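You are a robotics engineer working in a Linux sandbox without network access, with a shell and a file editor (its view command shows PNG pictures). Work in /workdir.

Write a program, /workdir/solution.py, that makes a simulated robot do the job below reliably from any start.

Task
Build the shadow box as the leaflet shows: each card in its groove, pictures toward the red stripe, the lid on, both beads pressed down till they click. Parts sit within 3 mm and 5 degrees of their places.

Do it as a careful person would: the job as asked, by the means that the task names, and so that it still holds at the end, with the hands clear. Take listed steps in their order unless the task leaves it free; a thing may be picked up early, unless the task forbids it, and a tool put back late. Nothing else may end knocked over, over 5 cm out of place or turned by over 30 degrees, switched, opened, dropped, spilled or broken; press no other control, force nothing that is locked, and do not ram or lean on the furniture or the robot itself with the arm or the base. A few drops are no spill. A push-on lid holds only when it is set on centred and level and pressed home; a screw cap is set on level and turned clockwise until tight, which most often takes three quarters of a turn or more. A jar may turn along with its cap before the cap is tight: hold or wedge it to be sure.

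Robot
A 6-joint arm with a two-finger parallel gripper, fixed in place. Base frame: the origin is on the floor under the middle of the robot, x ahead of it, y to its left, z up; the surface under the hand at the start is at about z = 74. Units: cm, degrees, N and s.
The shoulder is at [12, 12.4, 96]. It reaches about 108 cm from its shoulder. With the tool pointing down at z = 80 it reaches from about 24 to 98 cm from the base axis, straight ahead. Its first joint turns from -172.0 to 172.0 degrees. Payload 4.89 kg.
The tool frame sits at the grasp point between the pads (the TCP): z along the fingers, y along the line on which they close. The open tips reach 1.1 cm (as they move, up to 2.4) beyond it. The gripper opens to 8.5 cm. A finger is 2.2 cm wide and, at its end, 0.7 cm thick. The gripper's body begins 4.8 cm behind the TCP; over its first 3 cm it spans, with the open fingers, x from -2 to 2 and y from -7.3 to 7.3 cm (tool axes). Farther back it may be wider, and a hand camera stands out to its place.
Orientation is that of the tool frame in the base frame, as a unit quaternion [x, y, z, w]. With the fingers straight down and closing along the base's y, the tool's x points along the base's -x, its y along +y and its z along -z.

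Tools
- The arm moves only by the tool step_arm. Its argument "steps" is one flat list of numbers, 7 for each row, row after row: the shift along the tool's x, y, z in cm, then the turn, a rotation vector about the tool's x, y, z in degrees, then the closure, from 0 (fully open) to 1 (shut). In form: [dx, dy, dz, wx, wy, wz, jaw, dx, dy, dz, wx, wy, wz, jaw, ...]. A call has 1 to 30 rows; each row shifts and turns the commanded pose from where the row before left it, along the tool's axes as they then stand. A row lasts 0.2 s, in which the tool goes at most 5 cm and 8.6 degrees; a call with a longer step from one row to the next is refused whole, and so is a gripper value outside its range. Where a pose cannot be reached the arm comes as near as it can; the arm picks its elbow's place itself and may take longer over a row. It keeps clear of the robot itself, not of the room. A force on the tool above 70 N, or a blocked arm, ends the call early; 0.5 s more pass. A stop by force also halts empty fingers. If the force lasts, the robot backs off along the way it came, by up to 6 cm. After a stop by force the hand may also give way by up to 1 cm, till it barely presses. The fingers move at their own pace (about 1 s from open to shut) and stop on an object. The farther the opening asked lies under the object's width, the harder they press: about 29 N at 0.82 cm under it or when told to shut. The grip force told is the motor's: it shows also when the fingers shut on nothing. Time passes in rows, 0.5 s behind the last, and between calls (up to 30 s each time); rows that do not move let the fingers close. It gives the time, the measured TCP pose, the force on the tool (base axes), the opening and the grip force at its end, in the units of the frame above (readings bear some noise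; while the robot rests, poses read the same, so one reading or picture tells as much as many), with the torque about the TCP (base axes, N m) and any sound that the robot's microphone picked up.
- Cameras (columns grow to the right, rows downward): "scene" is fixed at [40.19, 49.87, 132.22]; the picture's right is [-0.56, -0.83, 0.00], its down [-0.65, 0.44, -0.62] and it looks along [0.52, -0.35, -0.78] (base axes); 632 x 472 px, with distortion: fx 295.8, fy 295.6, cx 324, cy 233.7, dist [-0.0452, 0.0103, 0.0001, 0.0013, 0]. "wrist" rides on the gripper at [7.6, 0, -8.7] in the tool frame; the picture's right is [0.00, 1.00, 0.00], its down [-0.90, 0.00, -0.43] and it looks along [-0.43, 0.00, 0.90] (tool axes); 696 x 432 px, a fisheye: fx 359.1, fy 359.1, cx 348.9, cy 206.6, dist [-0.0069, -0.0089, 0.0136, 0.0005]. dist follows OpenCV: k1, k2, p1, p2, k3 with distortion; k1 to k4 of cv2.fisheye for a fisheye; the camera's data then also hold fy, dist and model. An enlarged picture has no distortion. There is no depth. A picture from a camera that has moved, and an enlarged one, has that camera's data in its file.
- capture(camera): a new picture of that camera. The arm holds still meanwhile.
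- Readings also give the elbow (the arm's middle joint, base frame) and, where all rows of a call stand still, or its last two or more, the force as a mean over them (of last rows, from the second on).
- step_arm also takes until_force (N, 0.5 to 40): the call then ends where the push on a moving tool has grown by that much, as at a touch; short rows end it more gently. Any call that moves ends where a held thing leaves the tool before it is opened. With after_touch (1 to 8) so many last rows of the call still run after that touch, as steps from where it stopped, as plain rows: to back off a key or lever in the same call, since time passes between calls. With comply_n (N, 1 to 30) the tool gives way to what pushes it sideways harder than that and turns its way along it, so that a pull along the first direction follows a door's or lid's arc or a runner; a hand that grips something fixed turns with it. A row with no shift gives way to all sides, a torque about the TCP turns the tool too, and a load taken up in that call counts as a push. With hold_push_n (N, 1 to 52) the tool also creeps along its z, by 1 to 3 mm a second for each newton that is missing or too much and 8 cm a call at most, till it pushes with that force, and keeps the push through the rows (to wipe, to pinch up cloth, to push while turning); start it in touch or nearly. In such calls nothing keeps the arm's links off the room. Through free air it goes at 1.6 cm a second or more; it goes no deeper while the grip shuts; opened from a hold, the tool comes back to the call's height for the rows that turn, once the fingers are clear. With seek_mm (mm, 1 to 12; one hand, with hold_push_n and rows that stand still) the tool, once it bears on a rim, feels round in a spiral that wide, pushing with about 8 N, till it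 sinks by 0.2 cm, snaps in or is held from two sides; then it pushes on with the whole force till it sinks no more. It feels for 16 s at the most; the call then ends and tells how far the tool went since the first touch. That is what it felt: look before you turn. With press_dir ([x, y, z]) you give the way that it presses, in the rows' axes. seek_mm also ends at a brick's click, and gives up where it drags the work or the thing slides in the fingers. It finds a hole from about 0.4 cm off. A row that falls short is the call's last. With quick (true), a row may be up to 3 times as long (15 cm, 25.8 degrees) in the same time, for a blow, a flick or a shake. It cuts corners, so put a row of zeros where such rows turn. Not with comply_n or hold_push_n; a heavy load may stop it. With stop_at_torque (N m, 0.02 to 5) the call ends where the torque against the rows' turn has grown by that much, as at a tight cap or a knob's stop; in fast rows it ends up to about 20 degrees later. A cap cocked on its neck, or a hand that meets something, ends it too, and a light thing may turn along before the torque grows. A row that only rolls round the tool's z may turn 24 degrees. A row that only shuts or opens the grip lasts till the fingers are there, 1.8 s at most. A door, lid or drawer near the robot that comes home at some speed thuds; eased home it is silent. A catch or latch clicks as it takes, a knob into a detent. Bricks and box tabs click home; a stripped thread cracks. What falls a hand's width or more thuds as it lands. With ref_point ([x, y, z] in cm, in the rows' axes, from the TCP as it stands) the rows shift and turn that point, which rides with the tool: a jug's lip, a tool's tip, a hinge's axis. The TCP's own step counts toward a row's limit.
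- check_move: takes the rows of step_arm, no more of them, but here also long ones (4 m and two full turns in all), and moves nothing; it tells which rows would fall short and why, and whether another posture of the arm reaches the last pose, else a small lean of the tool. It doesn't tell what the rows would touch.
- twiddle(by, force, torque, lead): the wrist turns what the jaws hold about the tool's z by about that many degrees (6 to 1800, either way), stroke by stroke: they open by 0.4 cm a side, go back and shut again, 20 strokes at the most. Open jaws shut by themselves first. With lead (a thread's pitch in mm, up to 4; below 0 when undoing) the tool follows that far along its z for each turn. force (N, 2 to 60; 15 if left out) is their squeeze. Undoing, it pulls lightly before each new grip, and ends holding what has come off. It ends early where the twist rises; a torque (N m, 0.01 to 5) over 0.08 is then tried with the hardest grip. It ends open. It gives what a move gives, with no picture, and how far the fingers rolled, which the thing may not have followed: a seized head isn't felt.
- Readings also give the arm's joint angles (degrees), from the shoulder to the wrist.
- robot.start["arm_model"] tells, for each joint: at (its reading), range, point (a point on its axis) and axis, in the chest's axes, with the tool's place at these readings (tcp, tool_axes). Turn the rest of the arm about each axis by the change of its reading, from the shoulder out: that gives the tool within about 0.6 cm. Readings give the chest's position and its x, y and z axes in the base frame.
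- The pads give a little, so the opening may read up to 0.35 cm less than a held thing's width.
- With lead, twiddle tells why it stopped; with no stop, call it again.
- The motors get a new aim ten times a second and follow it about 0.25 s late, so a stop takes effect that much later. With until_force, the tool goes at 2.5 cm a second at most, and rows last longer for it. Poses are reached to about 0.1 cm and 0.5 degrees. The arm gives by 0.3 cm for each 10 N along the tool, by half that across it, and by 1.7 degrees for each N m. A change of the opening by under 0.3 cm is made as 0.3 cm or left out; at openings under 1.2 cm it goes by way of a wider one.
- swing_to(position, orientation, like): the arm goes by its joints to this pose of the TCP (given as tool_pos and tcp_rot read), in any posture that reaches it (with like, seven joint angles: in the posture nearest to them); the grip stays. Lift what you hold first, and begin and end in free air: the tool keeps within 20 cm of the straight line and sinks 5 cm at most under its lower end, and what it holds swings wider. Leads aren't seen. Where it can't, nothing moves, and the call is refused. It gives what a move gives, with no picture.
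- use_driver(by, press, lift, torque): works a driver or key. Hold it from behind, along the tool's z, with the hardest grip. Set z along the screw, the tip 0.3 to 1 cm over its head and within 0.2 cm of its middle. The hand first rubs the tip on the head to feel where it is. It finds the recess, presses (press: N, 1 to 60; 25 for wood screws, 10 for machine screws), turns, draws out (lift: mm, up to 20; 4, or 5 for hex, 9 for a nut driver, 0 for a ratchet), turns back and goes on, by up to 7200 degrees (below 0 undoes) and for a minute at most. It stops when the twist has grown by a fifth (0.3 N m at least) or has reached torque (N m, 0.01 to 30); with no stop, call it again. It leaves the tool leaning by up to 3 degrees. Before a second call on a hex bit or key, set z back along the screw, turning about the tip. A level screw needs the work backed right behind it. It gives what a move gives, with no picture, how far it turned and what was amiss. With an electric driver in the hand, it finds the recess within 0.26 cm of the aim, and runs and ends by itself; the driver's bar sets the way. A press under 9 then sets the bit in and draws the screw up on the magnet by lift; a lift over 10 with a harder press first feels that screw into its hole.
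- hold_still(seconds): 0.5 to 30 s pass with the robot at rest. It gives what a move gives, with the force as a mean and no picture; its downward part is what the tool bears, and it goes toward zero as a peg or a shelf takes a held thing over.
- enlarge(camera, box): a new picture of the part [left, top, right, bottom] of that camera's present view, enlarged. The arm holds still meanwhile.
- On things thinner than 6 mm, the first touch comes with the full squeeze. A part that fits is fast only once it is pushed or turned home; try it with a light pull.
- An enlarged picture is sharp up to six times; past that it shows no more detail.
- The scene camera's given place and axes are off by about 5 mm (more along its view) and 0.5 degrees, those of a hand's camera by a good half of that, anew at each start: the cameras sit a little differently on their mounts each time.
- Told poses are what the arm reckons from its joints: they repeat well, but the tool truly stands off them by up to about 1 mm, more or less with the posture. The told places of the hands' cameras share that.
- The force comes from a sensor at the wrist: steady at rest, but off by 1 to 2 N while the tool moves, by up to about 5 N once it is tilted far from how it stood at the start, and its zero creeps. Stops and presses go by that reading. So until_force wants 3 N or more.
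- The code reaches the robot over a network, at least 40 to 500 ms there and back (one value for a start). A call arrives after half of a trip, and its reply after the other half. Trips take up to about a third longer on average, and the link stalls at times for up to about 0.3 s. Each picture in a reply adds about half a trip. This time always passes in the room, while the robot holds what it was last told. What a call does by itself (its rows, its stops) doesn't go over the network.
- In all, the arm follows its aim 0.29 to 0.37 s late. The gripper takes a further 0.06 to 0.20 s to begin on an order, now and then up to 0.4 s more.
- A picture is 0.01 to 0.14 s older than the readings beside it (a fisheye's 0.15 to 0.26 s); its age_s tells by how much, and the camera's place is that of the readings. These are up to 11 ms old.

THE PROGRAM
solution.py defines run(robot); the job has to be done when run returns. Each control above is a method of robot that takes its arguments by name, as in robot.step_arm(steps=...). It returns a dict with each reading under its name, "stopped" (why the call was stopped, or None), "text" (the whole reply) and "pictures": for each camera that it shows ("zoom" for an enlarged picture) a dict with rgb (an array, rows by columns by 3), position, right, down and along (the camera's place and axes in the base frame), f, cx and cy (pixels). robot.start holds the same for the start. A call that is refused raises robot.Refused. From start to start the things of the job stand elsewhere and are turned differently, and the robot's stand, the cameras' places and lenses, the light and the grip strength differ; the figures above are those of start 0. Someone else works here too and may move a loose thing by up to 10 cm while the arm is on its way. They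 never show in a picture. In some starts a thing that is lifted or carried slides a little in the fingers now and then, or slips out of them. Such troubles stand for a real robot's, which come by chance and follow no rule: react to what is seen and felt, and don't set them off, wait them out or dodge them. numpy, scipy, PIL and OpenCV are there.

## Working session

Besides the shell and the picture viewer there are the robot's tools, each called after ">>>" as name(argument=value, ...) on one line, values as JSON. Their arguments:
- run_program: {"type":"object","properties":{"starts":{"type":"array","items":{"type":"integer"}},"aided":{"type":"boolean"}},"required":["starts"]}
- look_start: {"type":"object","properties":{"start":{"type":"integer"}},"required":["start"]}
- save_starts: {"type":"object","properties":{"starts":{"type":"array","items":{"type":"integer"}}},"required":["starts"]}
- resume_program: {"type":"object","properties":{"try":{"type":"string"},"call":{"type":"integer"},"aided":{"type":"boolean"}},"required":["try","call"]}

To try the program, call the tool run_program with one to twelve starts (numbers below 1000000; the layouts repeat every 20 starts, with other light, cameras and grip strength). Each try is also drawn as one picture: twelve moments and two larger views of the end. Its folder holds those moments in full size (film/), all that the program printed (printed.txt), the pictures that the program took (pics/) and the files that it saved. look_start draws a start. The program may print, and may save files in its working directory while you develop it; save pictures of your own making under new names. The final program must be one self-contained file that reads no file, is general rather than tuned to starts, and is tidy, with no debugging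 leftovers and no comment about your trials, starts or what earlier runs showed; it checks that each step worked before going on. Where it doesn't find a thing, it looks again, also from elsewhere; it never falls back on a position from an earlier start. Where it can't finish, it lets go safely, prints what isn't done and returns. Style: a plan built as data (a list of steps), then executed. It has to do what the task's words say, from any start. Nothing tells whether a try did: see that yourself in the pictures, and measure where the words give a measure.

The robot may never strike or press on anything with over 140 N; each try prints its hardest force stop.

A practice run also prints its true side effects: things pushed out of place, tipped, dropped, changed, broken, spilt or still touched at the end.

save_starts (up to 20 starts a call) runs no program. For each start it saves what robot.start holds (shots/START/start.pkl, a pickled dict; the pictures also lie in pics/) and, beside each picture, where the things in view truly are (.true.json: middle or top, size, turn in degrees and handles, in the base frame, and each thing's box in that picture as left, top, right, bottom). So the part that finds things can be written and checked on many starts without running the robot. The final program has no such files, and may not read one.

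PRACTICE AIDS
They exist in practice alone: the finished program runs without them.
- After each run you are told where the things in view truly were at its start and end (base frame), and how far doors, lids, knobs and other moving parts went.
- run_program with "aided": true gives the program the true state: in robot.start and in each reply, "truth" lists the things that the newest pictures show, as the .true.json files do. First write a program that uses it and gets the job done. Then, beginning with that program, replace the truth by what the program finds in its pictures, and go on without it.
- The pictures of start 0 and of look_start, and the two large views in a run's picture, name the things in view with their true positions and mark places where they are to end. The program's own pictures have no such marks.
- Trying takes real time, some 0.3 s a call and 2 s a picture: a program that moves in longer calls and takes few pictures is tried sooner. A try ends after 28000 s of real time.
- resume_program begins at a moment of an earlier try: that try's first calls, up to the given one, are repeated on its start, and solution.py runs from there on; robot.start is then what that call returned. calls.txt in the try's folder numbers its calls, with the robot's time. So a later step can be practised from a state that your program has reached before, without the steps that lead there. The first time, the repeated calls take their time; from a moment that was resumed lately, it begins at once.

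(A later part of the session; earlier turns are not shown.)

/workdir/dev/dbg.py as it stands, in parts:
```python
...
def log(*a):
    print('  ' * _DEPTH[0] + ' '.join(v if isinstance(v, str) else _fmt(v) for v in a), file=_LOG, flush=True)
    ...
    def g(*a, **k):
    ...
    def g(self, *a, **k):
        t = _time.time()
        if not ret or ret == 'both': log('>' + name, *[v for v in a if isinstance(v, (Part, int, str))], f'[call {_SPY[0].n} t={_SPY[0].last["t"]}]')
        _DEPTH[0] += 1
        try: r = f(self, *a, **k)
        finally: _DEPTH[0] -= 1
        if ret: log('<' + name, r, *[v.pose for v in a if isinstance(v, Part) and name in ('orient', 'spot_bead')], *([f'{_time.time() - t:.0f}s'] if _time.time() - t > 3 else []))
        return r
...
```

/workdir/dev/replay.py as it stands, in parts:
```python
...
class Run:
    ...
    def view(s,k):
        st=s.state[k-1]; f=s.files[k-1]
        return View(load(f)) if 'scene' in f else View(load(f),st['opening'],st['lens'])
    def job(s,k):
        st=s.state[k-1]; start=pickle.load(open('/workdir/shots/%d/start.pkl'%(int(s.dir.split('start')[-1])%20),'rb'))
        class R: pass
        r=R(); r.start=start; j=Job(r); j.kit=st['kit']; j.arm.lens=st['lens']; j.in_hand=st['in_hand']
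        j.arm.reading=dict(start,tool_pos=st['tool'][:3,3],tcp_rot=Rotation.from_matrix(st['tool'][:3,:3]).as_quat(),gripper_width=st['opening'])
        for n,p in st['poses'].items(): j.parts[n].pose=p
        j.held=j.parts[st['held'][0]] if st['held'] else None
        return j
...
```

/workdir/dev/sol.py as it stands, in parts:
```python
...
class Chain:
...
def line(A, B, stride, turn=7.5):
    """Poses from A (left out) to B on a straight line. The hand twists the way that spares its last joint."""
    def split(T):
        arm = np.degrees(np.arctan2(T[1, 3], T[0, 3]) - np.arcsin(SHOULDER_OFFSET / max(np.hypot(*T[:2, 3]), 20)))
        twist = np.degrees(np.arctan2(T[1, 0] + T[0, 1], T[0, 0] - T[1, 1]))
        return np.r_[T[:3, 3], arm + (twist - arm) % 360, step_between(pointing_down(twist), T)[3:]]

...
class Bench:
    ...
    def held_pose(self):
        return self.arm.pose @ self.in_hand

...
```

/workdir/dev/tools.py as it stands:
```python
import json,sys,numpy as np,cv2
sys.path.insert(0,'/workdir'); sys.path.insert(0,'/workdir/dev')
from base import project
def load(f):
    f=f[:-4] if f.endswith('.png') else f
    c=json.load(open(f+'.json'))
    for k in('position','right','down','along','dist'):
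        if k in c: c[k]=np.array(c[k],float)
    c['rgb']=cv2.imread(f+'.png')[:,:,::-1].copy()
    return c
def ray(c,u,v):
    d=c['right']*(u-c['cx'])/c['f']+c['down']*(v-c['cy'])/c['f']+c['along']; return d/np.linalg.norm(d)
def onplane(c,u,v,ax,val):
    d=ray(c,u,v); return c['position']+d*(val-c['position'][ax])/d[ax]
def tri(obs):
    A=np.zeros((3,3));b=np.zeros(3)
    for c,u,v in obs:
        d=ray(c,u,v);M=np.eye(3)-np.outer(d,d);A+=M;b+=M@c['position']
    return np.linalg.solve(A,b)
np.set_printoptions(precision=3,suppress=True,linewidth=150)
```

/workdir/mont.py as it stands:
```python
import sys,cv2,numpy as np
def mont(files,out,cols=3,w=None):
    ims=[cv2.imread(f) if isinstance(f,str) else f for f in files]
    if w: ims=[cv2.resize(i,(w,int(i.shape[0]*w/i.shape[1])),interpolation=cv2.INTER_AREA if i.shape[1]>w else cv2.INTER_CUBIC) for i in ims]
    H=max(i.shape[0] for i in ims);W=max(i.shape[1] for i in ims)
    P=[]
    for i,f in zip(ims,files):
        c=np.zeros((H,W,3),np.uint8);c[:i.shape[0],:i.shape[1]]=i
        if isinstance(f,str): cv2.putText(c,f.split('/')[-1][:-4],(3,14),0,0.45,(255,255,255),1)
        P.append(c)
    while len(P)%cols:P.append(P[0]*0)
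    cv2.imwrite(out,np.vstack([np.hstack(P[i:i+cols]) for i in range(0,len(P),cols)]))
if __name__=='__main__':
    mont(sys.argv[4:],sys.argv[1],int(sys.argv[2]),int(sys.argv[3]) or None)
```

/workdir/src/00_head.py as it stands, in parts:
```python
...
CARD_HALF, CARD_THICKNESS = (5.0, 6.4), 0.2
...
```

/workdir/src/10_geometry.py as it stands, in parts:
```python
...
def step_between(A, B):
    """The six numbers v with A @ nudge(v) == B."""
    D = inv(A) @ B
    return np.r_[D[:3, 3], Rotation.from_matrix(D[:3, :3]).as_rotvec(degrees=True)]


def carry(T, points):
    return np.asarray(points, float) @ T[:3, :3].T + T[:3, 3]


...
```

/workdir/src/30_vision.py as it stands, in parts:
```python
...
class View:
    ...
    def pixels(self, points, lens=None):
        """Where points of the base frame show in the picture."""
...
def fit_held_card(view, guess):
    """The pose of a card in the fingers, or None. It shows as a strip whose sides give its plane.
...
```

```bash
cd /workdir && L=runs/013_start0/log.txt; grep -h "~held\|stopped" $L | head -14 | cut -c1-150; n=$(grep -n ">put_lid_on" $L | head -1 | cut -d: -f1); tail -n +$n $L | grep -v "search_pose LID.*, 0\.[0-3]\|^ *\.pic" | cut -c1-190 | head -100
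```

```text
  ~held d(tool) [-0.05  0.    0.04  0.16 -0.29  0.04] <[ 4.88  0.01 18.19] r[  0.3 -90.2  -0.1]>
  #65 stopped in row 10 touch [-0.2 -0.3  0.3] w 0.20 <[4.75 0.04 6.67] r[  0.3 -90.2  -0.1]>
  ~held d(tool) [0.08 0.01 0.   0.08 0.14 0.12] <[ 2.74  0.14 18.27] r[  0.2 -89.8   0. ]>
  #92 stopped in row 9: touch [-0.7 -0.2  0. ] w 0.20 <[ 2.85 -0.01  6.6 ] r[ -0.3 -90.3  -0.2]>
  ~held d(tool) [-0.03  0.01  0.01  0.1  -0.07  0.04] <[ 0.92 -0.03 18.24] r[ -0.3 -90.1  -0.1]>
  #119 stopped in row 10 touch [-0.7  0.3  0.3] w 0.20 <[1.01 0.   6.72] r[  0.  -90.1   0.3]>
  ~held d(tool) [-0.    0.01 -0.01  0.08  0.12  0.07] <[-0.93 -0.08 18.31] r[ -0.4 -90.   -0.2]>
  #146 stopped in row 10 touch [-1.2  0.4  0.3] w 0.20 <[-0.88  0.01  6.67] r[  0.2 -90.2  -0. ]>
  ~held d(tool) [ 0.02 -0.01  0.    0.21  0.07  0.1 ] <[-2.72  0.   18.23] r[ -0.  -89.8  -0.5]>
  #187 stopped in row 8: touch [-1.1  0.5  0.3] w 0.20 <[-2.79  0.06  6.68] r[  0.1 -90.1   0.3]>
  ~held d(tool) [0.01 0.   0.01 0.19 0.03 0.14] <[-4.68  0.05 18.21] r[ -0.3 -89.6  -0.3]>
  #214 stopped in row 8: touch [-0.8  0.2  0.3] w 0.20 <[-4.72  0.09  6.62] r[ -0.1 -90.    0.2]>
  #230 heard: thud;stopped in row 7: the held thing left the tool; the commanded pose is now the measured one [-0.2  0.4 -0.4] w 0.00 <[ 10.3  -38.41 
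  #263 stopped in row 21 touch [-0.7  0.5  0.2] w 2.16 <[ 0.06  0.02 11.81] r[-0.2 -0.1  0.1]>
>put_lid_on lid [call 218 t=418.1]
  <choose_grasp (G[-0.   0.   3.7]z[ 0. -0. -1.]x[0. 1. 0.], <[ 0.   0.  11.8] r[ 0. -0.  0.]>)
  >take lid [call 218 t=418.1]
    ~search_pose LID (<[ 10.29 -38.26   0.12] r[  0.   -0.  110.2]>, 0.91) d [ 0.03 -0.09  0.18  0.11 -0.31 -0.02]
  #230 heard: thud;stopped in row 7: the held thing left the tool; the commanded pose is now the measured one [-0.2  0.4 -0.4] w 0.00 <[ 10.3  -38.41  14.71] r[  0.1   0.4 110.5]>
  !!TROUBLE it slipped out of the fingers [call 230] line 827
>put_lid_on lid [call 231 t=440.9]
  >search lid [call 231 t=440.9]
      =truth slotted lid [ 10.47 -38.68   1.63] -161.00 0
    ~search_pose LID (<[ 10.38 -38.7    0.08] r[ -0.    0.  108.9]>, 0.92) d [ 0.02 -0.07  0.11  0.65 -0.92 -0.12] 2s
    ~search_pose LID (<[ 10.38 -38.7    0.08] r[ -0.   -0.  -71.1]>, 0.92) d [-0.05  0.08 -0.25 -0.44  6.93  0.12] 2s
    ~search_pose LID (<[ 10.38 -38.7    0.08] r[ -0.    0.  108.9]>, 0.92) d [-0.06 -0.14 -0.54  0.64  5.07 -0.15] 2s
    ~search_pose LID (<[ 10.38 -38.7    0.08] r[ -0.    0.  108.9]>, 0.92) d [0.35 0.02 0.17 1.59 5.07 0.  ] 2s
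    ~search_pose LID (<[ 10.38 -38.7    0.08] r[ -0.    0.  108.9]>, 0.92) d [ 0.06  0.07  0.18  6.88 -0.75 -2.38] 2s
    ~search_pose LID (<[ 10.38 -38.7    0.08] r[  0.   -0.  108.9]>, 0.92) d [ 0.27  0.02 -0.51  1.59 11.05 -0.08] 2s
    ~find_plate LID (<[ 10.38 -38.7    0.08] r[ -0.    0.  108.9]>, 0.92) 22s
  <choose_grasp (G[-0.   0.   3.7]z[ 0. -0. -1.]x[0. 1. 0.], <[ 0.   0.  11.8] r[ 0. -0.  0.]>)
  >take lid [call 244 t=458.8]
    ~search_pose LID (<[ 10.44 -38.69   0.1 ] r[  0.    0.  108.9]>, 0.90) d [-0.01 -0.06  0.02  0.01 -0.01  0.01]
    =truth slotted lid [ 0.09  0.11 16.6 ] 90.00 0 in tool [0.1  0.03 2.11]
  ~search_pose LID (<[ 0.15  0.1  15.02] r[ 0.5  0.2 -0.4]>, 0.90) d [ 0.02  0.08  0.02  0.48 -0.06 -0.14]
  #263 stopped in row 21 touch [-0.7  0.5  0.2] w 2.16 <[ 0.06  0.02 11.81] r[-0.2 -0.1  0.1]>
    =truth slotted lid [-0.11  0.   13.4 ] 90.00 0 in tool [ 0.07 -0.05  5.09]
  ~search_pose LID (<[ 0.01  0.01 11.82] r[0.  0.2 0.1]>, 0.92) d [-0.05 -0.01  0.01  0.22  0.26  0.01]
<put_lid_on True 49s
>press_bead_on first bead 1 [call 267 t=517.7]
    ~fit_bead  (<[8.95 9.54 1.01] r[-1.4 -6.9  0.1]>, 0.49) d [ 0.16  0.02  0.02 -1.34 -6.85  0.  ] 3s
  <spot_bead True <[8.95 9.54 1.01] r[-0.  -0.   0.1]> 10s
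  <choose_grasp (G[0.87 0.   1.87]z[-0.42 -0.   -0.91]x[ 0.91 -0.   -0.42], <[ 0.   7.3 13.4] r[ -0.   0. 180.]>)
  >take first bead [call 277 t=536.6]
    ~fit_bead  (<[8.77 9.48 1.05] r[-0.1 -0.   0.1]>, 0.53) d [-0.18 -0.07  0.04 -0.09 -0.02 -0.  ]
    =truth red end bead [-0.32  7.41 16.5 ] -108.00 1 in tool [0.17 0.05 1.92]
  ~fit_pose CASE (<[-0.04  0.04  0.2 ] r[-0.   0.  -0.3]>, 0.64) d [-0.04  0.04  0.2  -0.    0.   -0.26]
  ~fit_bead  (<[-0.22  7.31 16.18] r[  -0.4   -1.4 -179.6]>, 0.57) d [ 0.14 -0.03 -0.02  0.6  -0.24  0.01]
  #301 heard: snap [-3.1  0.3 17.4] w 1.88 <[ 0.08  7.29 12.98] r[ -1.4   0.3 179.9]>
    =truth red town car [ 0.84 -0.04  6.5 ] -90.00 0
    =truth blue river c [-2.96  0.04  6.5 ] -90.00 0
    =truth red end bead [-0.01  7.36 13.3 ] -108.00 0 in tool [-0.33  0.11  3.86]
  ~fit_bead  (<[-0.    7.3  13.26] r[-0.1  0.  -0. ]>, 0.62) d [-0.   -0.   -0.14 -0.07  0.   -0.  ]
<press_bead_on True 39s
>press_bead_on second bead -1 [call 305 t=586.9]
    ~fit_bead  (<[ 5.31 16.35  0.74] r[-1.9  2.9  0.4]>, 0.46) d [ 0.01 -0.07 -0.25 -1.9   2.9   0.01] 3s
  <spot_bead True <[ 5.31 16.35  0.74] r[-0.  -0.   0.4]> 10s
  <choose_grasp (G[0.   0.   1.75]z[ 0. -0. -1.]x[1. 0. 0.], <[ 0.  -7.3 13.4] r[  0.  -0. 180.]>)
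  >take second bead [call 316 t=606.9]
    ~fit_bead  (<[ 5.22 16.35  0.73] r[0.1 0.  0.4]>, 0.47) d [-0.09  0.   -0.01  0.09  0.06 -0.01]
    =truth red end bead [-0.22 -7.24 16.6 ] 104.00 1 in tool [0.23 0.03 1.68]
  ~fit_pose CASE (<[ 0.03 -0.01 -0.02] r[ 0.  0. -0.]>, 0.53) d [ 0.03 -0.01 -0.02  0.    0.   -0.01]
  ~fit_bead  (<[-0.08 -7.26 16.35] r[   0.6   -0.1 -179.9]>, 0.54) d [ 0.1  -0.02 -0.18 -0.41  0.14  0.  ]
  #339 stopped in row 17 touch [-0.5  0.9 -0.5] w 1.88 <[ 0.07 -7.34 13.82] r[  -0.3    0.1 -179.9]>
  #340 heard: snap [-0.6  3.7 13.4] w 1.88 <[ 0.09 -7.34 12.77] r[   0.1    0.4 -179.9]>
    =truth red end bead [-0.04 -7.33 13.32] 107.00 0 in tool [0.11 0.03 3.79]
  ~fit_bead  (<[ 0.   -7.29 13.1 ] r[ 0.1 -0.4  0. ]>, 0.45) d [ 0.    0.01 -0.3   0.05 -0.36  0.04]
<press_bead_on False 36s
>press_bead_on second bead -1 [call 344 t=654.7]
  <choose_grasp (G[-0.    0.    1.75]z[ 0. -0. -1.]x[0.87 0.5  0.  ], <[ 0.  -7.3 13.4] r[  0.  -0. 150.]>)
  >take second bead [call 344 t=654.7]
    ~fit_bead  (<[-0.04 -7.35 13.16] r[ 0.2 -0.5  0.1]>, 0.48) d [-0.04 -0.06  0.06  0.12 -0.19  0.01]
    =truth yellow sunse [2.01 0.58 8.72] -65.00 12
    =truth purple hill  [ 0.41 -0.33  8.52] -65.00 12
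    =truth red town car [-1.28 -1.14  8.32] -65.00 12
    =truth green tree c [-3.08 -1.95  8.12] -65.00 12
    =truth blue river c [-4.77 -2.76  7.92] -65.00 12
    =truth cream arch c [-6.36 -3.57  7.72] -65.00 12
    =truth slotted lid [-3.28 -0.95 14.82] 116.00 12
    =truth red end bead [-6.43  5.63 13.71] -83.00 12
    =truth red end bead [-0.14 -7.33 16.12] -110.00 11 in tool [0.05 0.04 2.  ]
    =truth grooved case [-2.08 -1.54  8.32] -65.00 12
  ~fit_pose CASE (<[ 0.02  0.09 -0.09] r[-0.  -0.  -0.1]>, 0.16) d [ 0.02  0.09 -0.09 -0.   -0.   -0.09]
  ~search_pose CASE (<[-1.3   0.88 -0.15] r[-0.  -0.  -2.5]>, 0.20) d [-1.3   0.88 -0.15 -0.01 -0.05 -2.5 ]
  !!TROUBLE the case isn't where it was [call 358] line 1025
>set_down [call 358 t=679.3]
  #364 stopped in row 3: touch [-0.7  0.  -2.9] w 1.92 <[-0.06 -7.33 15.69] r[ 0.6 -0.3  0. ]>
>press_bead_on second bead -1 [call 366 t=692.8]
      =truth yellow sunse [ 3.02 -1.01  6.52] -76.00 0
      =truth purple hill  [ 1.12 -1.42  6.52] -76.00 0
      =truth red town car [-0.78 -1.84  6.52] -76.00 0
      =truth green tree c [-2.57 -2.35  6.52] -76.00 0
      =truth blue river c [-4.47 -2.76  6.52] -76.00 0
      =truth cream arch c [-6.17 -3.37  6.52] -76.00 0
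      =truth slotted lid [-1.58 -2.14 13.22] 104.00 0
      =truth red end bead [-3.42  4.95 13.32] -94.00 0
      =truth red end bead [ 0.17 -9.13 13.32] 121.00 0
      =truth grooved case [-1.57 -2.14  6.62] -76.00 0
    ~fit_bead  (<[ 0.05 -9.08 13.76] r[2.4 3.1 0.4]>, 0.66) d [ 0.09 -1.74 -1.93  2.44  3.15  0.02] 2s
  <spot_bead True <[ 0.05 -9.08 13.76] r[-0.  -0.   0.4]> 10s
  <choose_grasp (G[-0.    0.    1.75]z[ 0. -0. -1.]x[0.5  0.87 0.  ], <[ 0.  -7.3 13.4] r[  0.  -0. 120.]>)
  >take second bead [call 376 t=712.6]
    ~fit_bead  (<[ 0.33 -8.98 13.74] r[-0.1 -0.1  0.4]>, 0.86) d [ 0.28  0.09 -0.02 -0.04 -0.04 -0.01]
    #388 stopped in row 3: touch [-0.6 -2.6 -0.6] w 1.96 <[ 0.41 -9.   14.1 ] r[-0.   0.2 -0.1]>
    !!TROUBLE it is caught [call 388] line 1069
>set_down [call 388 t=735.4]
  #394 stopped in row 3: touch [-1.   1.6 -5.6] w 1.92 <[ 0.33 -9.01 16.32] r[0.5 0.2 0.4]>
>press_bead_on second bead -1 [call 396 t=744.8]
      =truth yellow sunse [ 4.33 -3.4   7.62] -84.00 9
      =truth purple hill  [ 2.34 -3.52  7.62] -84.00 9
      =truth red town car [ 0.44 -3.73  7.62] -84.00 9
      =truth green tree c [-1.46 -3.94  7.62] -84.00 9
      =truth blue river c [-3.26 -4.15  7.62] -84.00 9
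      =truth cream arch c [-5.16 -4.36  7.72] -84.00 9
```

View /workdir/runs/013_start0/film.png

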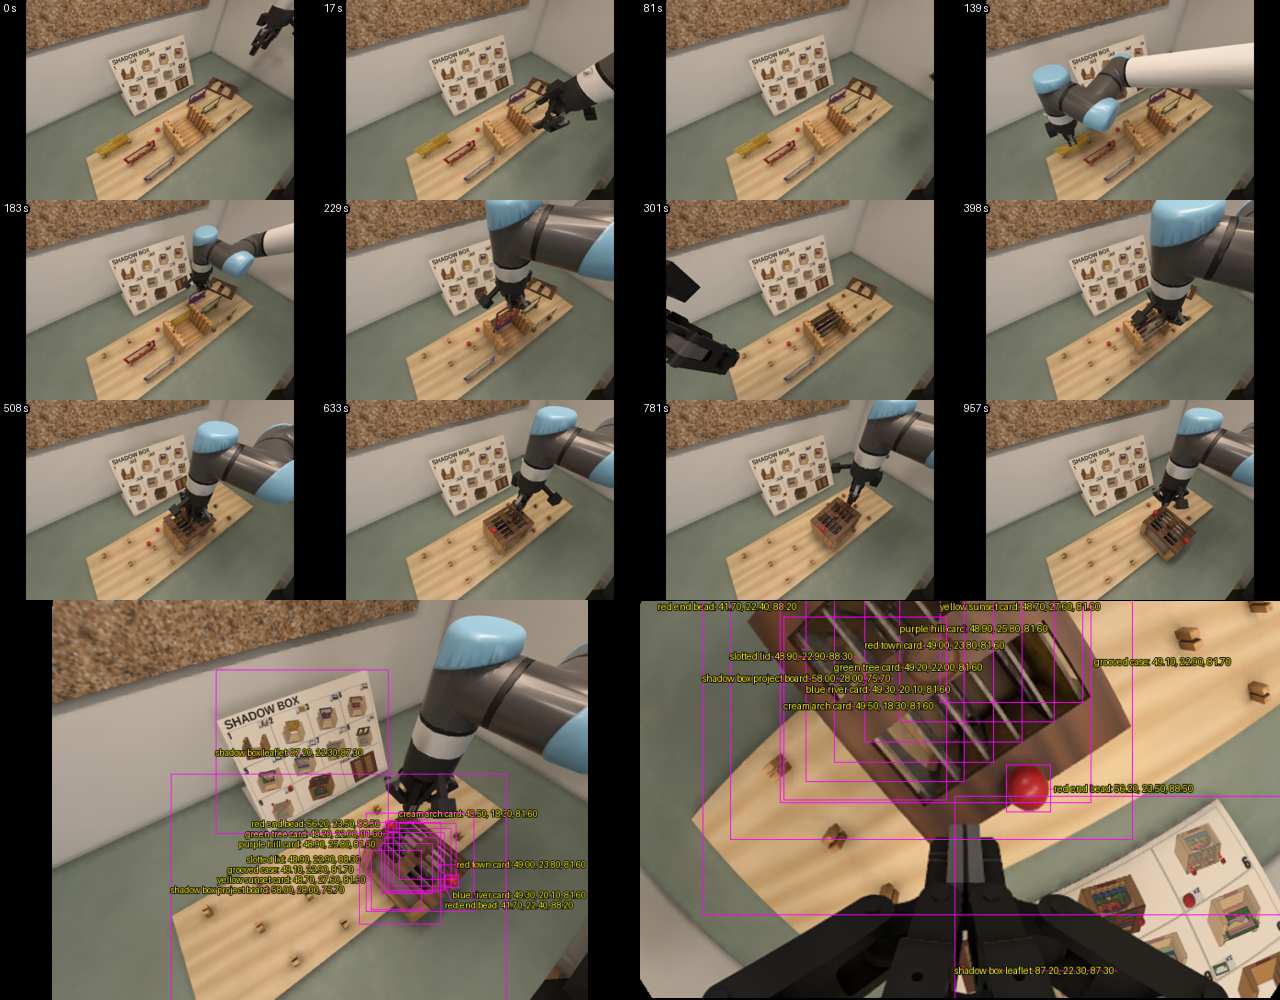

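```bash
cd /workdir && L=runs/013_start0/log.txt; awk '/>insert_card blue/,/>insert_card cream/' $L | grep -v "^ *\.pic" | cut -c1-170 | head -30; L=runs/013_start12/log.txt;  grep -h "~held\|stopped\|TROUB\|CASE\|in tool" $L | cut -c1-170 | sed -n 3,44p; grep -h "find_plate" $L | head -3
```

```text
>insert_card blue river card 4 [call 150 t=290.3]
  >search blue river card [call 150 t=290.3]
    ~search_pose CARD (<[10.77 27.99  4.97] r[ -0.6 -90.3   0.8]>, 0.19) d [-0.03 -1.01  0.73  0.16 -0.28  0.87] 3s
    ~search_pose CARD (<[ 11.65 -18.54   4.99] r[ -0.1 -89.7   0.5]>, 0.00) d [-0.01 -0.54 -0.15  0.26  0.29  0.4 ]
    ~search_pose CARD (<[ 2.5  22.3   4.97] r[ -0.3 -91.7   0.2]>, 0.11) d [-0.03  1.3   0.   -0.08 -1.73  0.28] 2s
    ~search_pose CARD (<[  2.42 -18.08   5.02] r[ -0.1 -91.   -0.5]>, 0.00) d [ 0.02 -0.08  0.08 -0.39 -0.95 -0.3 ]
    ~search_pose CARD (<[-6.68 18.05  5.02] r[  0.5 -89.1  -0.3]>, 0.69) d [ 0.02  0.05  0.18  0.09  0.92 -0.53] 2s
    ~search_pose CARD (<[-2.62 -0.38  6.89] r[ -0.2 -88.1  -0.4]>, 0.21) d [ 0.29 -0.38 -0.23 -0.36  1.89 -0.16]
    ~search_pose CARD (<[-4.74  0.69  6.49] r[ -0.1 -88.   -0.1]>, 0.00) d [-0.11  0.69 -0.01 -0.11  1.95 -0.02]
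    ~search_pose CARD (<[-6.69 18.04  4.63] r[-126.2   -0.5  128.3]>, 0.67) d [ 0.09  0.14  0.17 -0.09 -0.4  -0.16]
    ~search_pose CARD (<[-6.61 18.04  5.03] r[-127.2   -0.2  127.2]>, 0.79) d [ 0.31  0.53  0.17 -0.39  0.51  3.31] 2s
    ~search_pose CARD (<[-6.69 18.04  5.01] r[  0.2 -89.   -0.1]>, 0.73) d [ 0.31 -1.13  0.23  0.08  0.41 -0.69] 2s
    ~search_pose CARD (<[-6.51 14.78  4.42] r[  2.7 -89.7  -0.7]>, 0.49) d [-0.16  0.47  0.11  1.17 -0.29 -2.42] 2s
    ~search_pose CARD (<[-6.68 18.04  3.82] r[-126.3   -0.4  128.1]>, 0.77) d [-0.29  0.04  0.   -0.08 -0.24  0.03] 2s
    ~search_pose CARD (<[-6.66 16.87  3.82] r[ -0.  -89.5   0.1]>, 0.65) d [-0.86  0.2   0.2   0.18 -0.06 -0.88] 2s
    ~find_plate CARD (<[-6.61 18.04  5.03] r[-127.2   -0.2  127.2]>, 0.79) 21s
      ~printed_side  0.38
    <orient None <[-6.61 18.04  5.03] r[  0.1 -90.   -0.1]>
  <choose_grasp (G[5.95 0.5  0.  ]z[-0.98 -0.21 -0.  ]x[-0.21  0.98 -0.  ], <[-2.85  0.    6.6 ] r[ -0. -90.   0.]>)
  >take blue river card [call 163 t=309.5]
    ~fit_pose CARD (<[-6.54 18.03  5.05] r[  0.1 -89.9  -0.1]>, 0.86) d [ 0.02 -0.   -0.06 -0.04  0.1   0.01]
    =truth blue river c [-2.73  0.02 18.16] -90.00 0 in tool [0.74 0.03 5.99]
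  ~fit_pose CASE (<[-0.    0.01 -0.02] r[-0.  0.  0.]>, 0.72) d [-0.    0.01 -0.02 -0.    0.    0.03]
  ~held d(tool) [ 0.02 -0.01  0.    0.21  0.07  0.1 ] <[-2.72  0.   18.23] r[ -0.  -89.8  -0.5]>
  #187 stopped in row 8: touch [-1.1  0.5  0.3] w 0.20 <[-2.79  0.06  6.68] r[  0.1 -90.1   0.3]>
    =truth blue river c [-2.83  0.1   6.68] -90.00 0
  ~fit_pose CARD (<[-2.79  0.    6.61] r[  0. -90.   0.]>, 0.79) d [ 0.01  0.   -0.06  0.06 -0.03  0.  ]
<insert_card True 64s
>insert_card cream arch card 5 [call 191 t=378.5]
    =truth yellow sunse [ 4.92 -0.12 18.3 ] -90.00 1 in tool [0.62 0.   5.91]
  ~fit_pose CASE (<[-0.01 -0.02 -0.01] r[ 0.  0. -0.]>, 0.76) d [-0.01 -0.02 -0.01  0.01  0.   -0.03]
  ~held d(tool) [-0.06 -0.01 -0.09 -0.12 -0.09 -0.12] <[ 4.93 -0.06 18.41] r[  0.  -89.7   0.5]>
  #63 stopped in row 8: touch [0.3 0.3 0.7] w 0.20 <[ 4.77 -0.04 16.89] r[  0.3 -90.2   0.2]>
  #64 stopped in row 4: touch [0.3 0.3 0.4] w 0.20 <[ 4.77 -0.01 16.86] r[  0.3 -90.2   0.3]>
    =truth yellow sunse [ 4.84 -0.1  18.12] -90.00 1 in tool [0.57 0.04 5.98]
  ~held d(tool) [-0.06 -0.   -0.03  0.08  0.06 -0.08] <[ 4.78 -0.07 18.29] r[  0.4 -90.1   0.2]>
  #72 stopped in row 9: touch [ 0.4  0.1 -0.2] w 0.20 <[ 4.7   0.08 16.63] r[  0.1 -90.1  -0.2]>
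  #75 stopped in row 8: touch [-0.3  0.8  0.3] w 0.20 <[ 4.77 -0.05  6.79] r[ -0.2 -90.   -0.1]>
  #76 stopped in row 3: touch [ 0.2  0.2 -0.1] w 0.20 <[ 4.71 -0.06  6.79] r[ -0.3 -90.   -0. ]>
    =truth purple hill  [ 2.84  0.2  18.42] -89.00 0 in tool [0.8  0.   5.77]
  ~fit_pose CASE (<[-0.01 -0.01 -0.01] r[ 0.  0. -0.]>, 0.76) d [-0.01 -0.01 -0.01  0.01  0.   -0.03]
  ~held d(tool) [-0.05 -0.01 -0.09 -0.1   0.01 -0.14] <[ 2.83  0.05 18.37] r[  0.2 -90.    0.5]>
  #103 stopped in row 10 touch [0.3 0.8 0.7] w 0.20 <[ 2.89 -0.12  6.56] r[ -0.1 -90.    0.1]>
    =truth red town car [ 1.04  0.02 18.12] -90.00 0 in tool [ 0.83 -0.01  5.97]
  ~fit_pose CASE (<[0.   0.03 0.02] r[0. 0. 0.]>, 0.77) d [0.   0.03 0.02 0.01 0.   0.01]
  ~held d(tool) [ 0.01 -0.02 -0.03  0.05  0.16 -0.16] <[ 1.02 -0.07 18.19] r[  0.1 -89.8  -0. ]>
  #130 stopped in row 11 touch [-0.1  0.6  0.3] w 0.20 <[ 0.99 -0.07  6.65] r[  0.1 -89.8  -0.1]>
    =truth green tree c [-0.86  0.09 17.6 ] -90.00 0 in tool [0.88 0.01 6.6 ]
  ~fit_pose CASE (<[-0.01  0.   -0.02] r[ 0.  0. -0.]>, 0.76) d [-0.01  0.   -0.02  0.01  0.   -0.  ]
  ~held d(tool) [ 0.   -0.02  0.04  0.07 -0.23 -0.17] <[-0.91  0.06 18.25] r[ -0.2 -89.8   0.4]>
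  #157 stopped in row 3: touch [0.3 0.3 0.8] w 0.20 <[-0.92  0.02  7.24] r[ -0.  -90.2   0.1]>
  ~held d(tool) [ 0.08  0.    0.02 -0.08  0.05  0.04] <[-0.96  0.11 18.36] r[  0.1 -90.2  -0.1]>
  #165 stopped in row 5: touch [0.1 0.7 0. ] w 0.20 <[-0.91  0.03 17.21] r[  0.1 -90.3  -0.1]>
  #166 stopped in row 4: touch [ 0.3  0.5 -0.2] w 0.20 <[-0.95  0.01 17.15] r[ -0.1 -89.9   0.1]>
  !!TROUBLE it doesn't go into its groove [call 167] line 1268
  #173 stopped in row 14 touch [-0.3  0.1  0.3] w 0.20 <[  2.46 -17.9    5.73] r[  0.1 -89.9  -0.1]>
    =truth green tree c [-0.96  0.2  18.22] -90.00 0 in tool [ 0.91 -0.03  5.99]
  ~fit_pose CASE (<[ 0.01 -0.01 -0.  ] r[ 0.  0. -0.]>, 0.75) d [ 0.01 -0.01 -0.    0.01  0.   -0.02]
  ~held d(tool) [ 0.04 -0.01  0.01 -0.03  0.05 -0.14] <[-0.97  0.05 18.28] r[  0.1 -89.8   0. ]>
  #212 stopped in row 9: touch [-0.2  0.8  1.1] w 0.20 <[-0.91 -0.05  6.64] r[  0.1 -89.8   0. ]>
    =truth blue river c [-2.77  0.11 18.22] -90.00 0 in tool [ 0.84 -0.02  5.9 ]
  ~fit_pose CASE (<[-0.03  0.02  0.01] r[0. 0. 0.]>, 0.68) d [-0.03  0.02  0.01  0.01  0.    0.02]
  ~held d(tool) [-0.01 -0.02 -0.02  0.   -0.02 -0.17] <[-2.76 -0.03 18.22] r[  0.1 -90.   -0. ]>
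  #239 stopped in row 10 touch [-0.2  0.4  0.5] w 0.20 <[-2.9  -0.02  6.64] r[  0.1 -90.   -0. ]>
    =truth cream arch c [-4.74  0.   18.31] -90.00 0 in tool [ 0.69 -0.    5.91]
  ~fit_pose CASE (<[0.02 0.   0.01] r[ 0. -0.  0.]>, 0.70) d [ 0.02  0.    0.01  0.01 -0.    0.  ]
  ~held d(tool) [-0.1  -0.01 -0.06 -0.08  0.02 -0.17] <[-4.78 -0.07 18.37] r[  0.1 -89.8  -0.1]>
  #266 stopped in row 9: touch [-0.6  0.   0.9] w 0.20 <[-4.77 -0.03  6.65] r[ -0.2 -90.2   0.1]>
  !!TROUBLE there is no way to take it [call 270] line 1297
  !!TROUBLE there is no way to take it [call 283] line 1297
  !!TROUBLE there is no way to take it [call 295] line 1297
  ~find_plate LID (<[15.38  7.64  4.71] r[ -92.1    2.9 -153.8]>, 0.54) 21s
    ~find_plate CARD (<[  2.49 -17.97   5.04] r[-127.2    0.   127.3]>, 0.78) 22s
    ~find_plate LID (<[ 2.81 -1.65  5.38] r[ 121.9    0.1 -132.4]>, 0.56) 26s
```

```bash
cd /workdir/dev && grep -n "green tree c \[-0.86" -B2 -A5 ../runs/013_start12/log.txt | cut -c1-80; grep -n "search_pose CARD\|orient" ../runs/013_start0/log.txt | head -12 | cut -c1-120; cat > t_held.py <<'E'
from replay import *
from mont import mont
import sys
r=Run(sys.argv[1]); ims=[]
for k in map(int,sys.argv[2:]):
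    v=r.view(k); j=r.job(k); g=j.held_pose(); p=fit_held_card(v,g)
    t=[t for t in r.state[k-1]['truth'] if t['name']==j.held.name][0]
    print(k,'true-guess',np.array(t['centre'])-g[:3,3], None if p is None else ('fit-guess',(p-g)[:3,3],step_between(g,p)[3:]))
    im=v.picture['rgb'][:,:,::-1].copy()
    for pose,col in((g,(0,255,0)),(p,(255,0,255))):
        if pose is not None:
            for u in v.pixels(carry(pose,np.array([*product((-1, 1), (-1, 1), [0])]) * (*CARD_HALF, 0))):
                cv2.line(im,(int(u[0]+8),int(u[1])),(int(u[0]+16),int(u[1])),col,1)
    c=int(v.pixels(g[:3,3])[0]); ims.append(cv2.resize(im[:,c-40:c+40],None,fx=2,fy=2))
mont(ims,'/tmp/m.png',len(ims))
E
python - <<'E'
import re
for run in('013_start12','013_start0'):
    L=open(f'../runs/{run}/log.txt').read().split('\n'); k=0; o=[]
    for l in L:
        if '.pic' in l: k=int(l.split('pic')[1])
        if '~held' in l:o.append(k)
    print(run,*o)
E
```

```text
108-    ~fit_pose CARD (<[  2.46 -17.93   4.97] r[ -0.  -89.9   0. ]>, 0.90) d [
109-  .pic29
110:    =truth green tree c [-0.86  0.09 17.6 ] -90.00 0 in tool [0.88 0.01 6.6 
111-  ~fit_pose CASE (<[-0.01  0.   -0.02] r[ 0.  0. -0.]>, 0.76) d [-0.01  0.  
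112-  .pic30
113-  ~held d(tool) [ 0.   -0.02  0.04  0.07 -0.23 -0.17] <[-0.91  0.06 18.25] r
114-  #157 stopped in row 3: touch [0.3 0.3 0.8] w 0.20 <[-0.92  0.02  7.24] r[ 
115-  .pic31
23:  ~search_pose CARD (<[11.45 29.02  4.99] r[ -0.1 -90.    0.1]>, 0.90) d [-0.01  0.02  0.05 -0.03  0.01  0.1 ] 3s
25:  <orient None <[11.45 29.02  4.99] r[ -0.1 -90.    0.1]>
26:  ~search_pose CARD (<[ 2.43 20.99  5.02] r[  0. -90.  -0.]>, 0.85) d [ 0.02 -0.01  0.07  0.01 -0.05 -0.05] 2s
28:  <orient None <[ 2.43 20.99  5.02] r[  0. -90.  -0.]>
29:  ~search_pose CARD (<[-6.66 18.01  5.  ] r[  0.3 -89.   -0.2]>, 0.68) d [ 0.    0.01  0.16  0.08  0.97 -0.3 ]
31:  <orient None <[-6.66 18.01  5.  ] r[-126.1   -0.4  128.2]>
43:  ~search_pose CARD (<[ 11.53 -17.99   4.96] r[  0.1 -90.1  -0. ]>, 0.80) d [-0.04  0.01 -0.03  0.06 -0.15 -0.06] 2s
45:  <orient None <[ 11.53 -17.99   4.96] r[  0.1 -90.1  -0. ]>
46:  ~search_pose CARD (<[  2.5  -17.99   5.02] r[  0. -90.   0.]>, 0.82) d [ 0.02  0.01 -0.    0.03  0.01 -0.02]
48:  <orient None <[  2.5  -17.99   5.02] r[  0. -90.   0.]>
49:  ~search_pose CARD (<[ -6.53 -18.     5.05] r[  0.  -89.6  -0.1]>, 0.75) d [ 0.05  0.    0.03 -0.01  0.38 -0.06]
51:  <orient None <[ -6.53 -18.     5.05] r[  0.  -89.6  -0.1]>
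013_start12 17 18 22 26 30 31 38 42 46
013_start0 17 21 25 29 37 41
```

```bash
cd /workdir/dev && python t_held.py 013_start12 17 18 22 26 30 31 38 42 46
```

```text
17 true-guess [ 0.   -0.08  0.  ] ('fit-guess', array([-0.  , -0.04,  0.1 ]), array([ 0.15, -0.09,  0.09]))
18 true-guess [ 0.04 -0.1  -0.15] ('fit-guess', array([-0.01, -0.06,  0.03]), array([ 0.07,  0.09, -0.09]))
22 true-guess [0.   0.13 0.15] ('fit-guess', array([-0.01, -0.03,  0.09]), array([ 0.16, -0.07, -0.01]))
26 true-guess [-0.    0.09 -0.07] ('fit-guess', array([-0.02,  0.02,  0.03]), array([ 0.15,  0.08, -0.16]))
30 true-guess [ 0.03  0.03 -0.67] ('fit-guess', array([-0.02, -0.01, -0.04]), array([0.15, 0.1 , 0.23]))
31 true-guess [ 0.03  0.04 -0.64] ('fit-guess', array([ 0.02,  0.04, -0.02]), array([-0.05, -0.08, -0.07]))
38 true-guess [-0.02  0.2  -0.06] ('fit-guess', array([-0.01,  0.03, -0.  ]), array([ 0.14, -0.  , -0.04]))
42 true-guess [0.01 0.12 0.01] ('fit-guess', array([-0.02, -0.01,  0.02]), array([0.17, 0.04, 0.02]))
46 true-guess [ 0.01 -0.02  0.01] ('fit-guess', array([-0.01, -0.09,  0.08]), array([ 0.18, -0.04, -0.02]))
```

View /tmp/m.png

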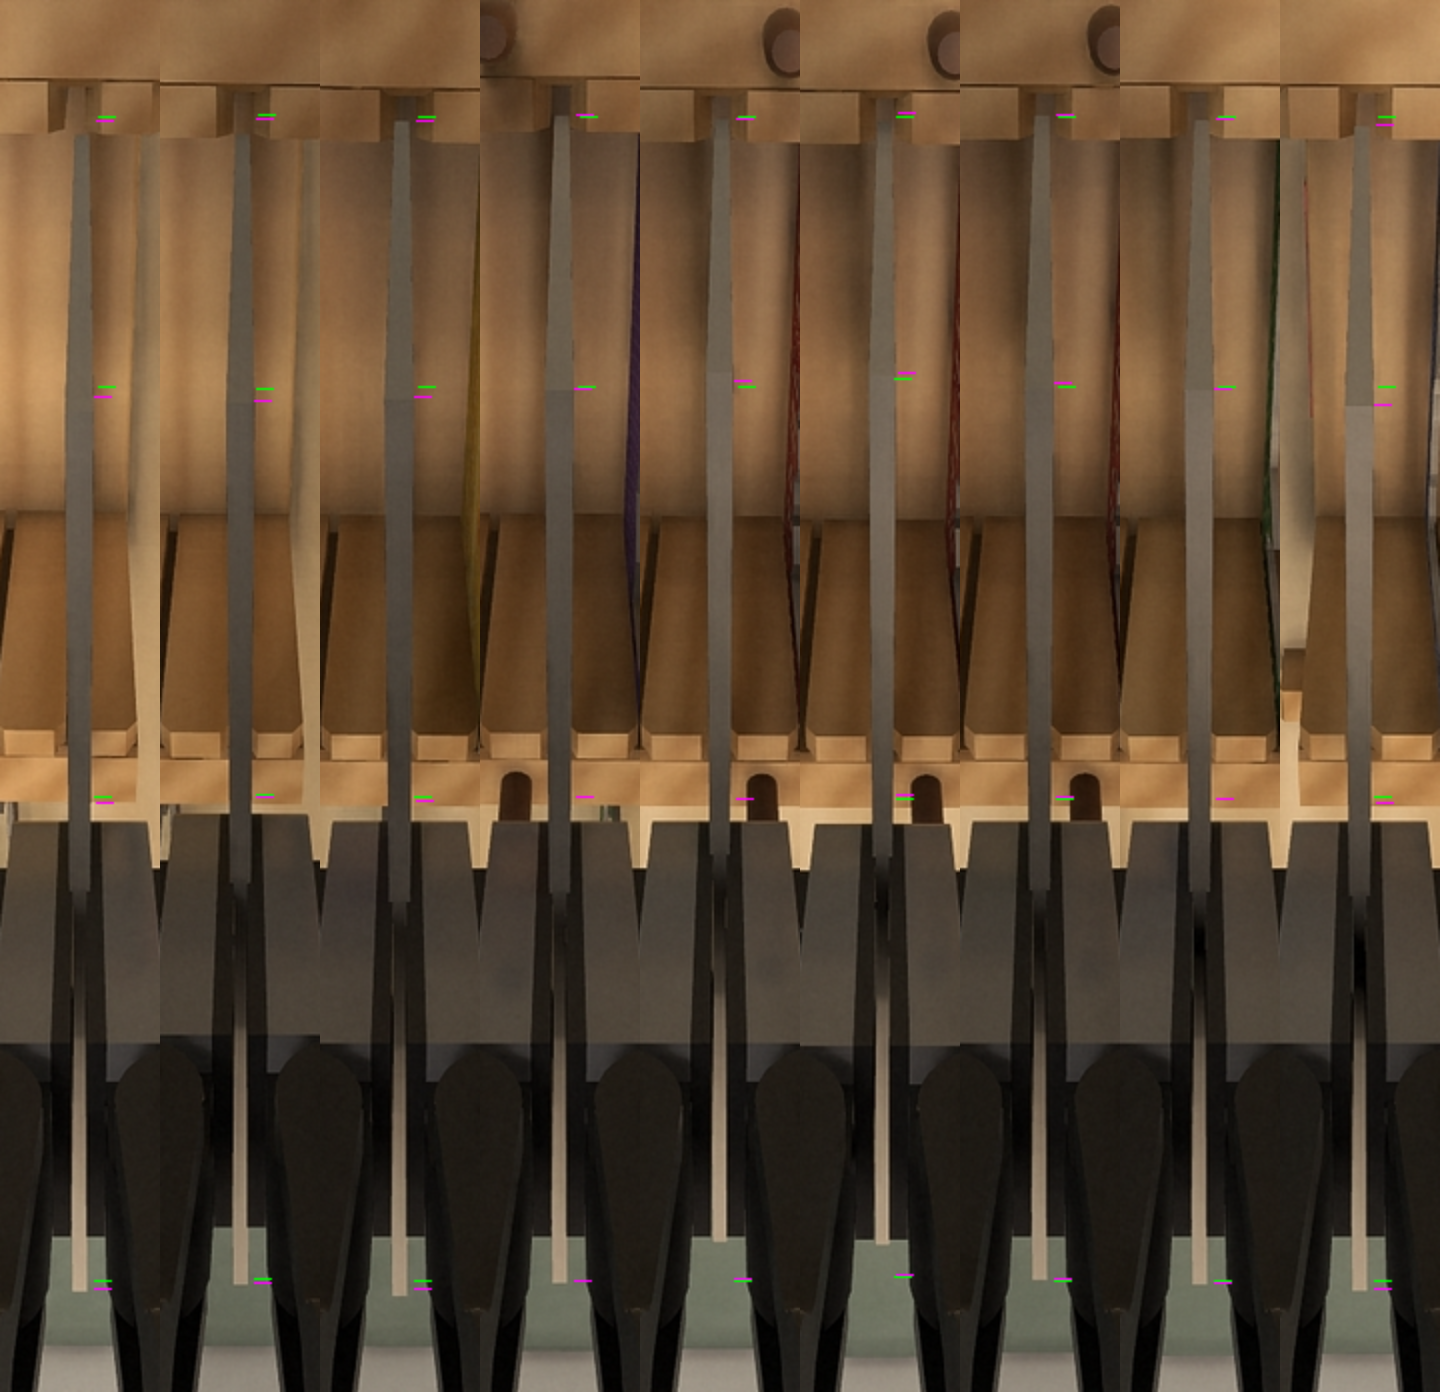

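```bash
cd /workdir/dev && awk '/>put_lid_on/{f=1} f&&/\.pic|fit_bead|>press|>take/' ../runs/013_start0/log.txt | cut -c1-60 | head -48 | tr -s ' ' | tr '\n' '|'; python - <<'E'
from replay import *
from mont import mont
r=Run('013_start0')
mont([r.files[k-1] for k in (48,49,50,51,52,53,54,55,56,57,58,59,60,61,63,64)],'/tmp/m.png',4,450)
E
```

```text
 >take lid [call 218 t=418.1]| .pic43| .pic44| .pic45| .pic46| .pic47| >take lid [call 244 t=458.8]| .pic48| .pic49| .pic50|>press_bead_on first bead 1 [call 267 t=517.7]| .pic51| .pic52| .pic53| ~fit_bead (<[8.95 9.54 1.01] r[-1.4 -6.9 0.1]>, 0.49) | >take first bead [call 277 t=536.6]| .pic54| ~fit_bead (<[8.77 9.48 1.05] r[-0.1 -0. 0.1]>, 0.53) | .pic55| .pic56| ~fit_bead (<[-0.22 7.31 16.18] r[ -0.4 -1.4 -179.6]>,| .pic57| ~fit_bead (<[-0. 7.3 13.26] r[-0.1 0. -0. ]>, 0.62)|>press_bead_on second bead -1 [call 305 t=586.9]| .pic58| .pic59| .pic60| ~fit_bead (<[ 5.31 16.35 0.74] r[-1.9 2.9 0.4]>, 0.4| >take second bead [call 316 t=606.9]| .pic61| ~fit_bead (<[ 5.22 16.35 0.73] r[0.1 0. 0.4]>, 0.47) | .pic62| .pic63| ~fit_bead (<[-0.08 -7.26 16.35] r[ 0.6 -0.1 -179.9]>,| .pic64| ~fit_bead (<[ 0. -7.29 13.1 ] r[ 0.1 -0.4 0. ]>, 0.45)|>press_bead_on second bead -1 [call 344 t=654.7]| >take second bead [call 344 t=654.7]| .pic65| ~fit_bead (<[-0.04 -7.35 13.16] r[ 0.2 -0.5 0.1]>, 0.4| .pic66|>press_bead_on second bead -1 [call 366 t=692.8]| .pic67| .pic68| .pic69| ~fit_bead (<[ 0.05 -9.08 13.76] r[2.4 3.1 0.4]>, 0.66) | >take second bead [call 376 t=712.6]| .pic70|
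```

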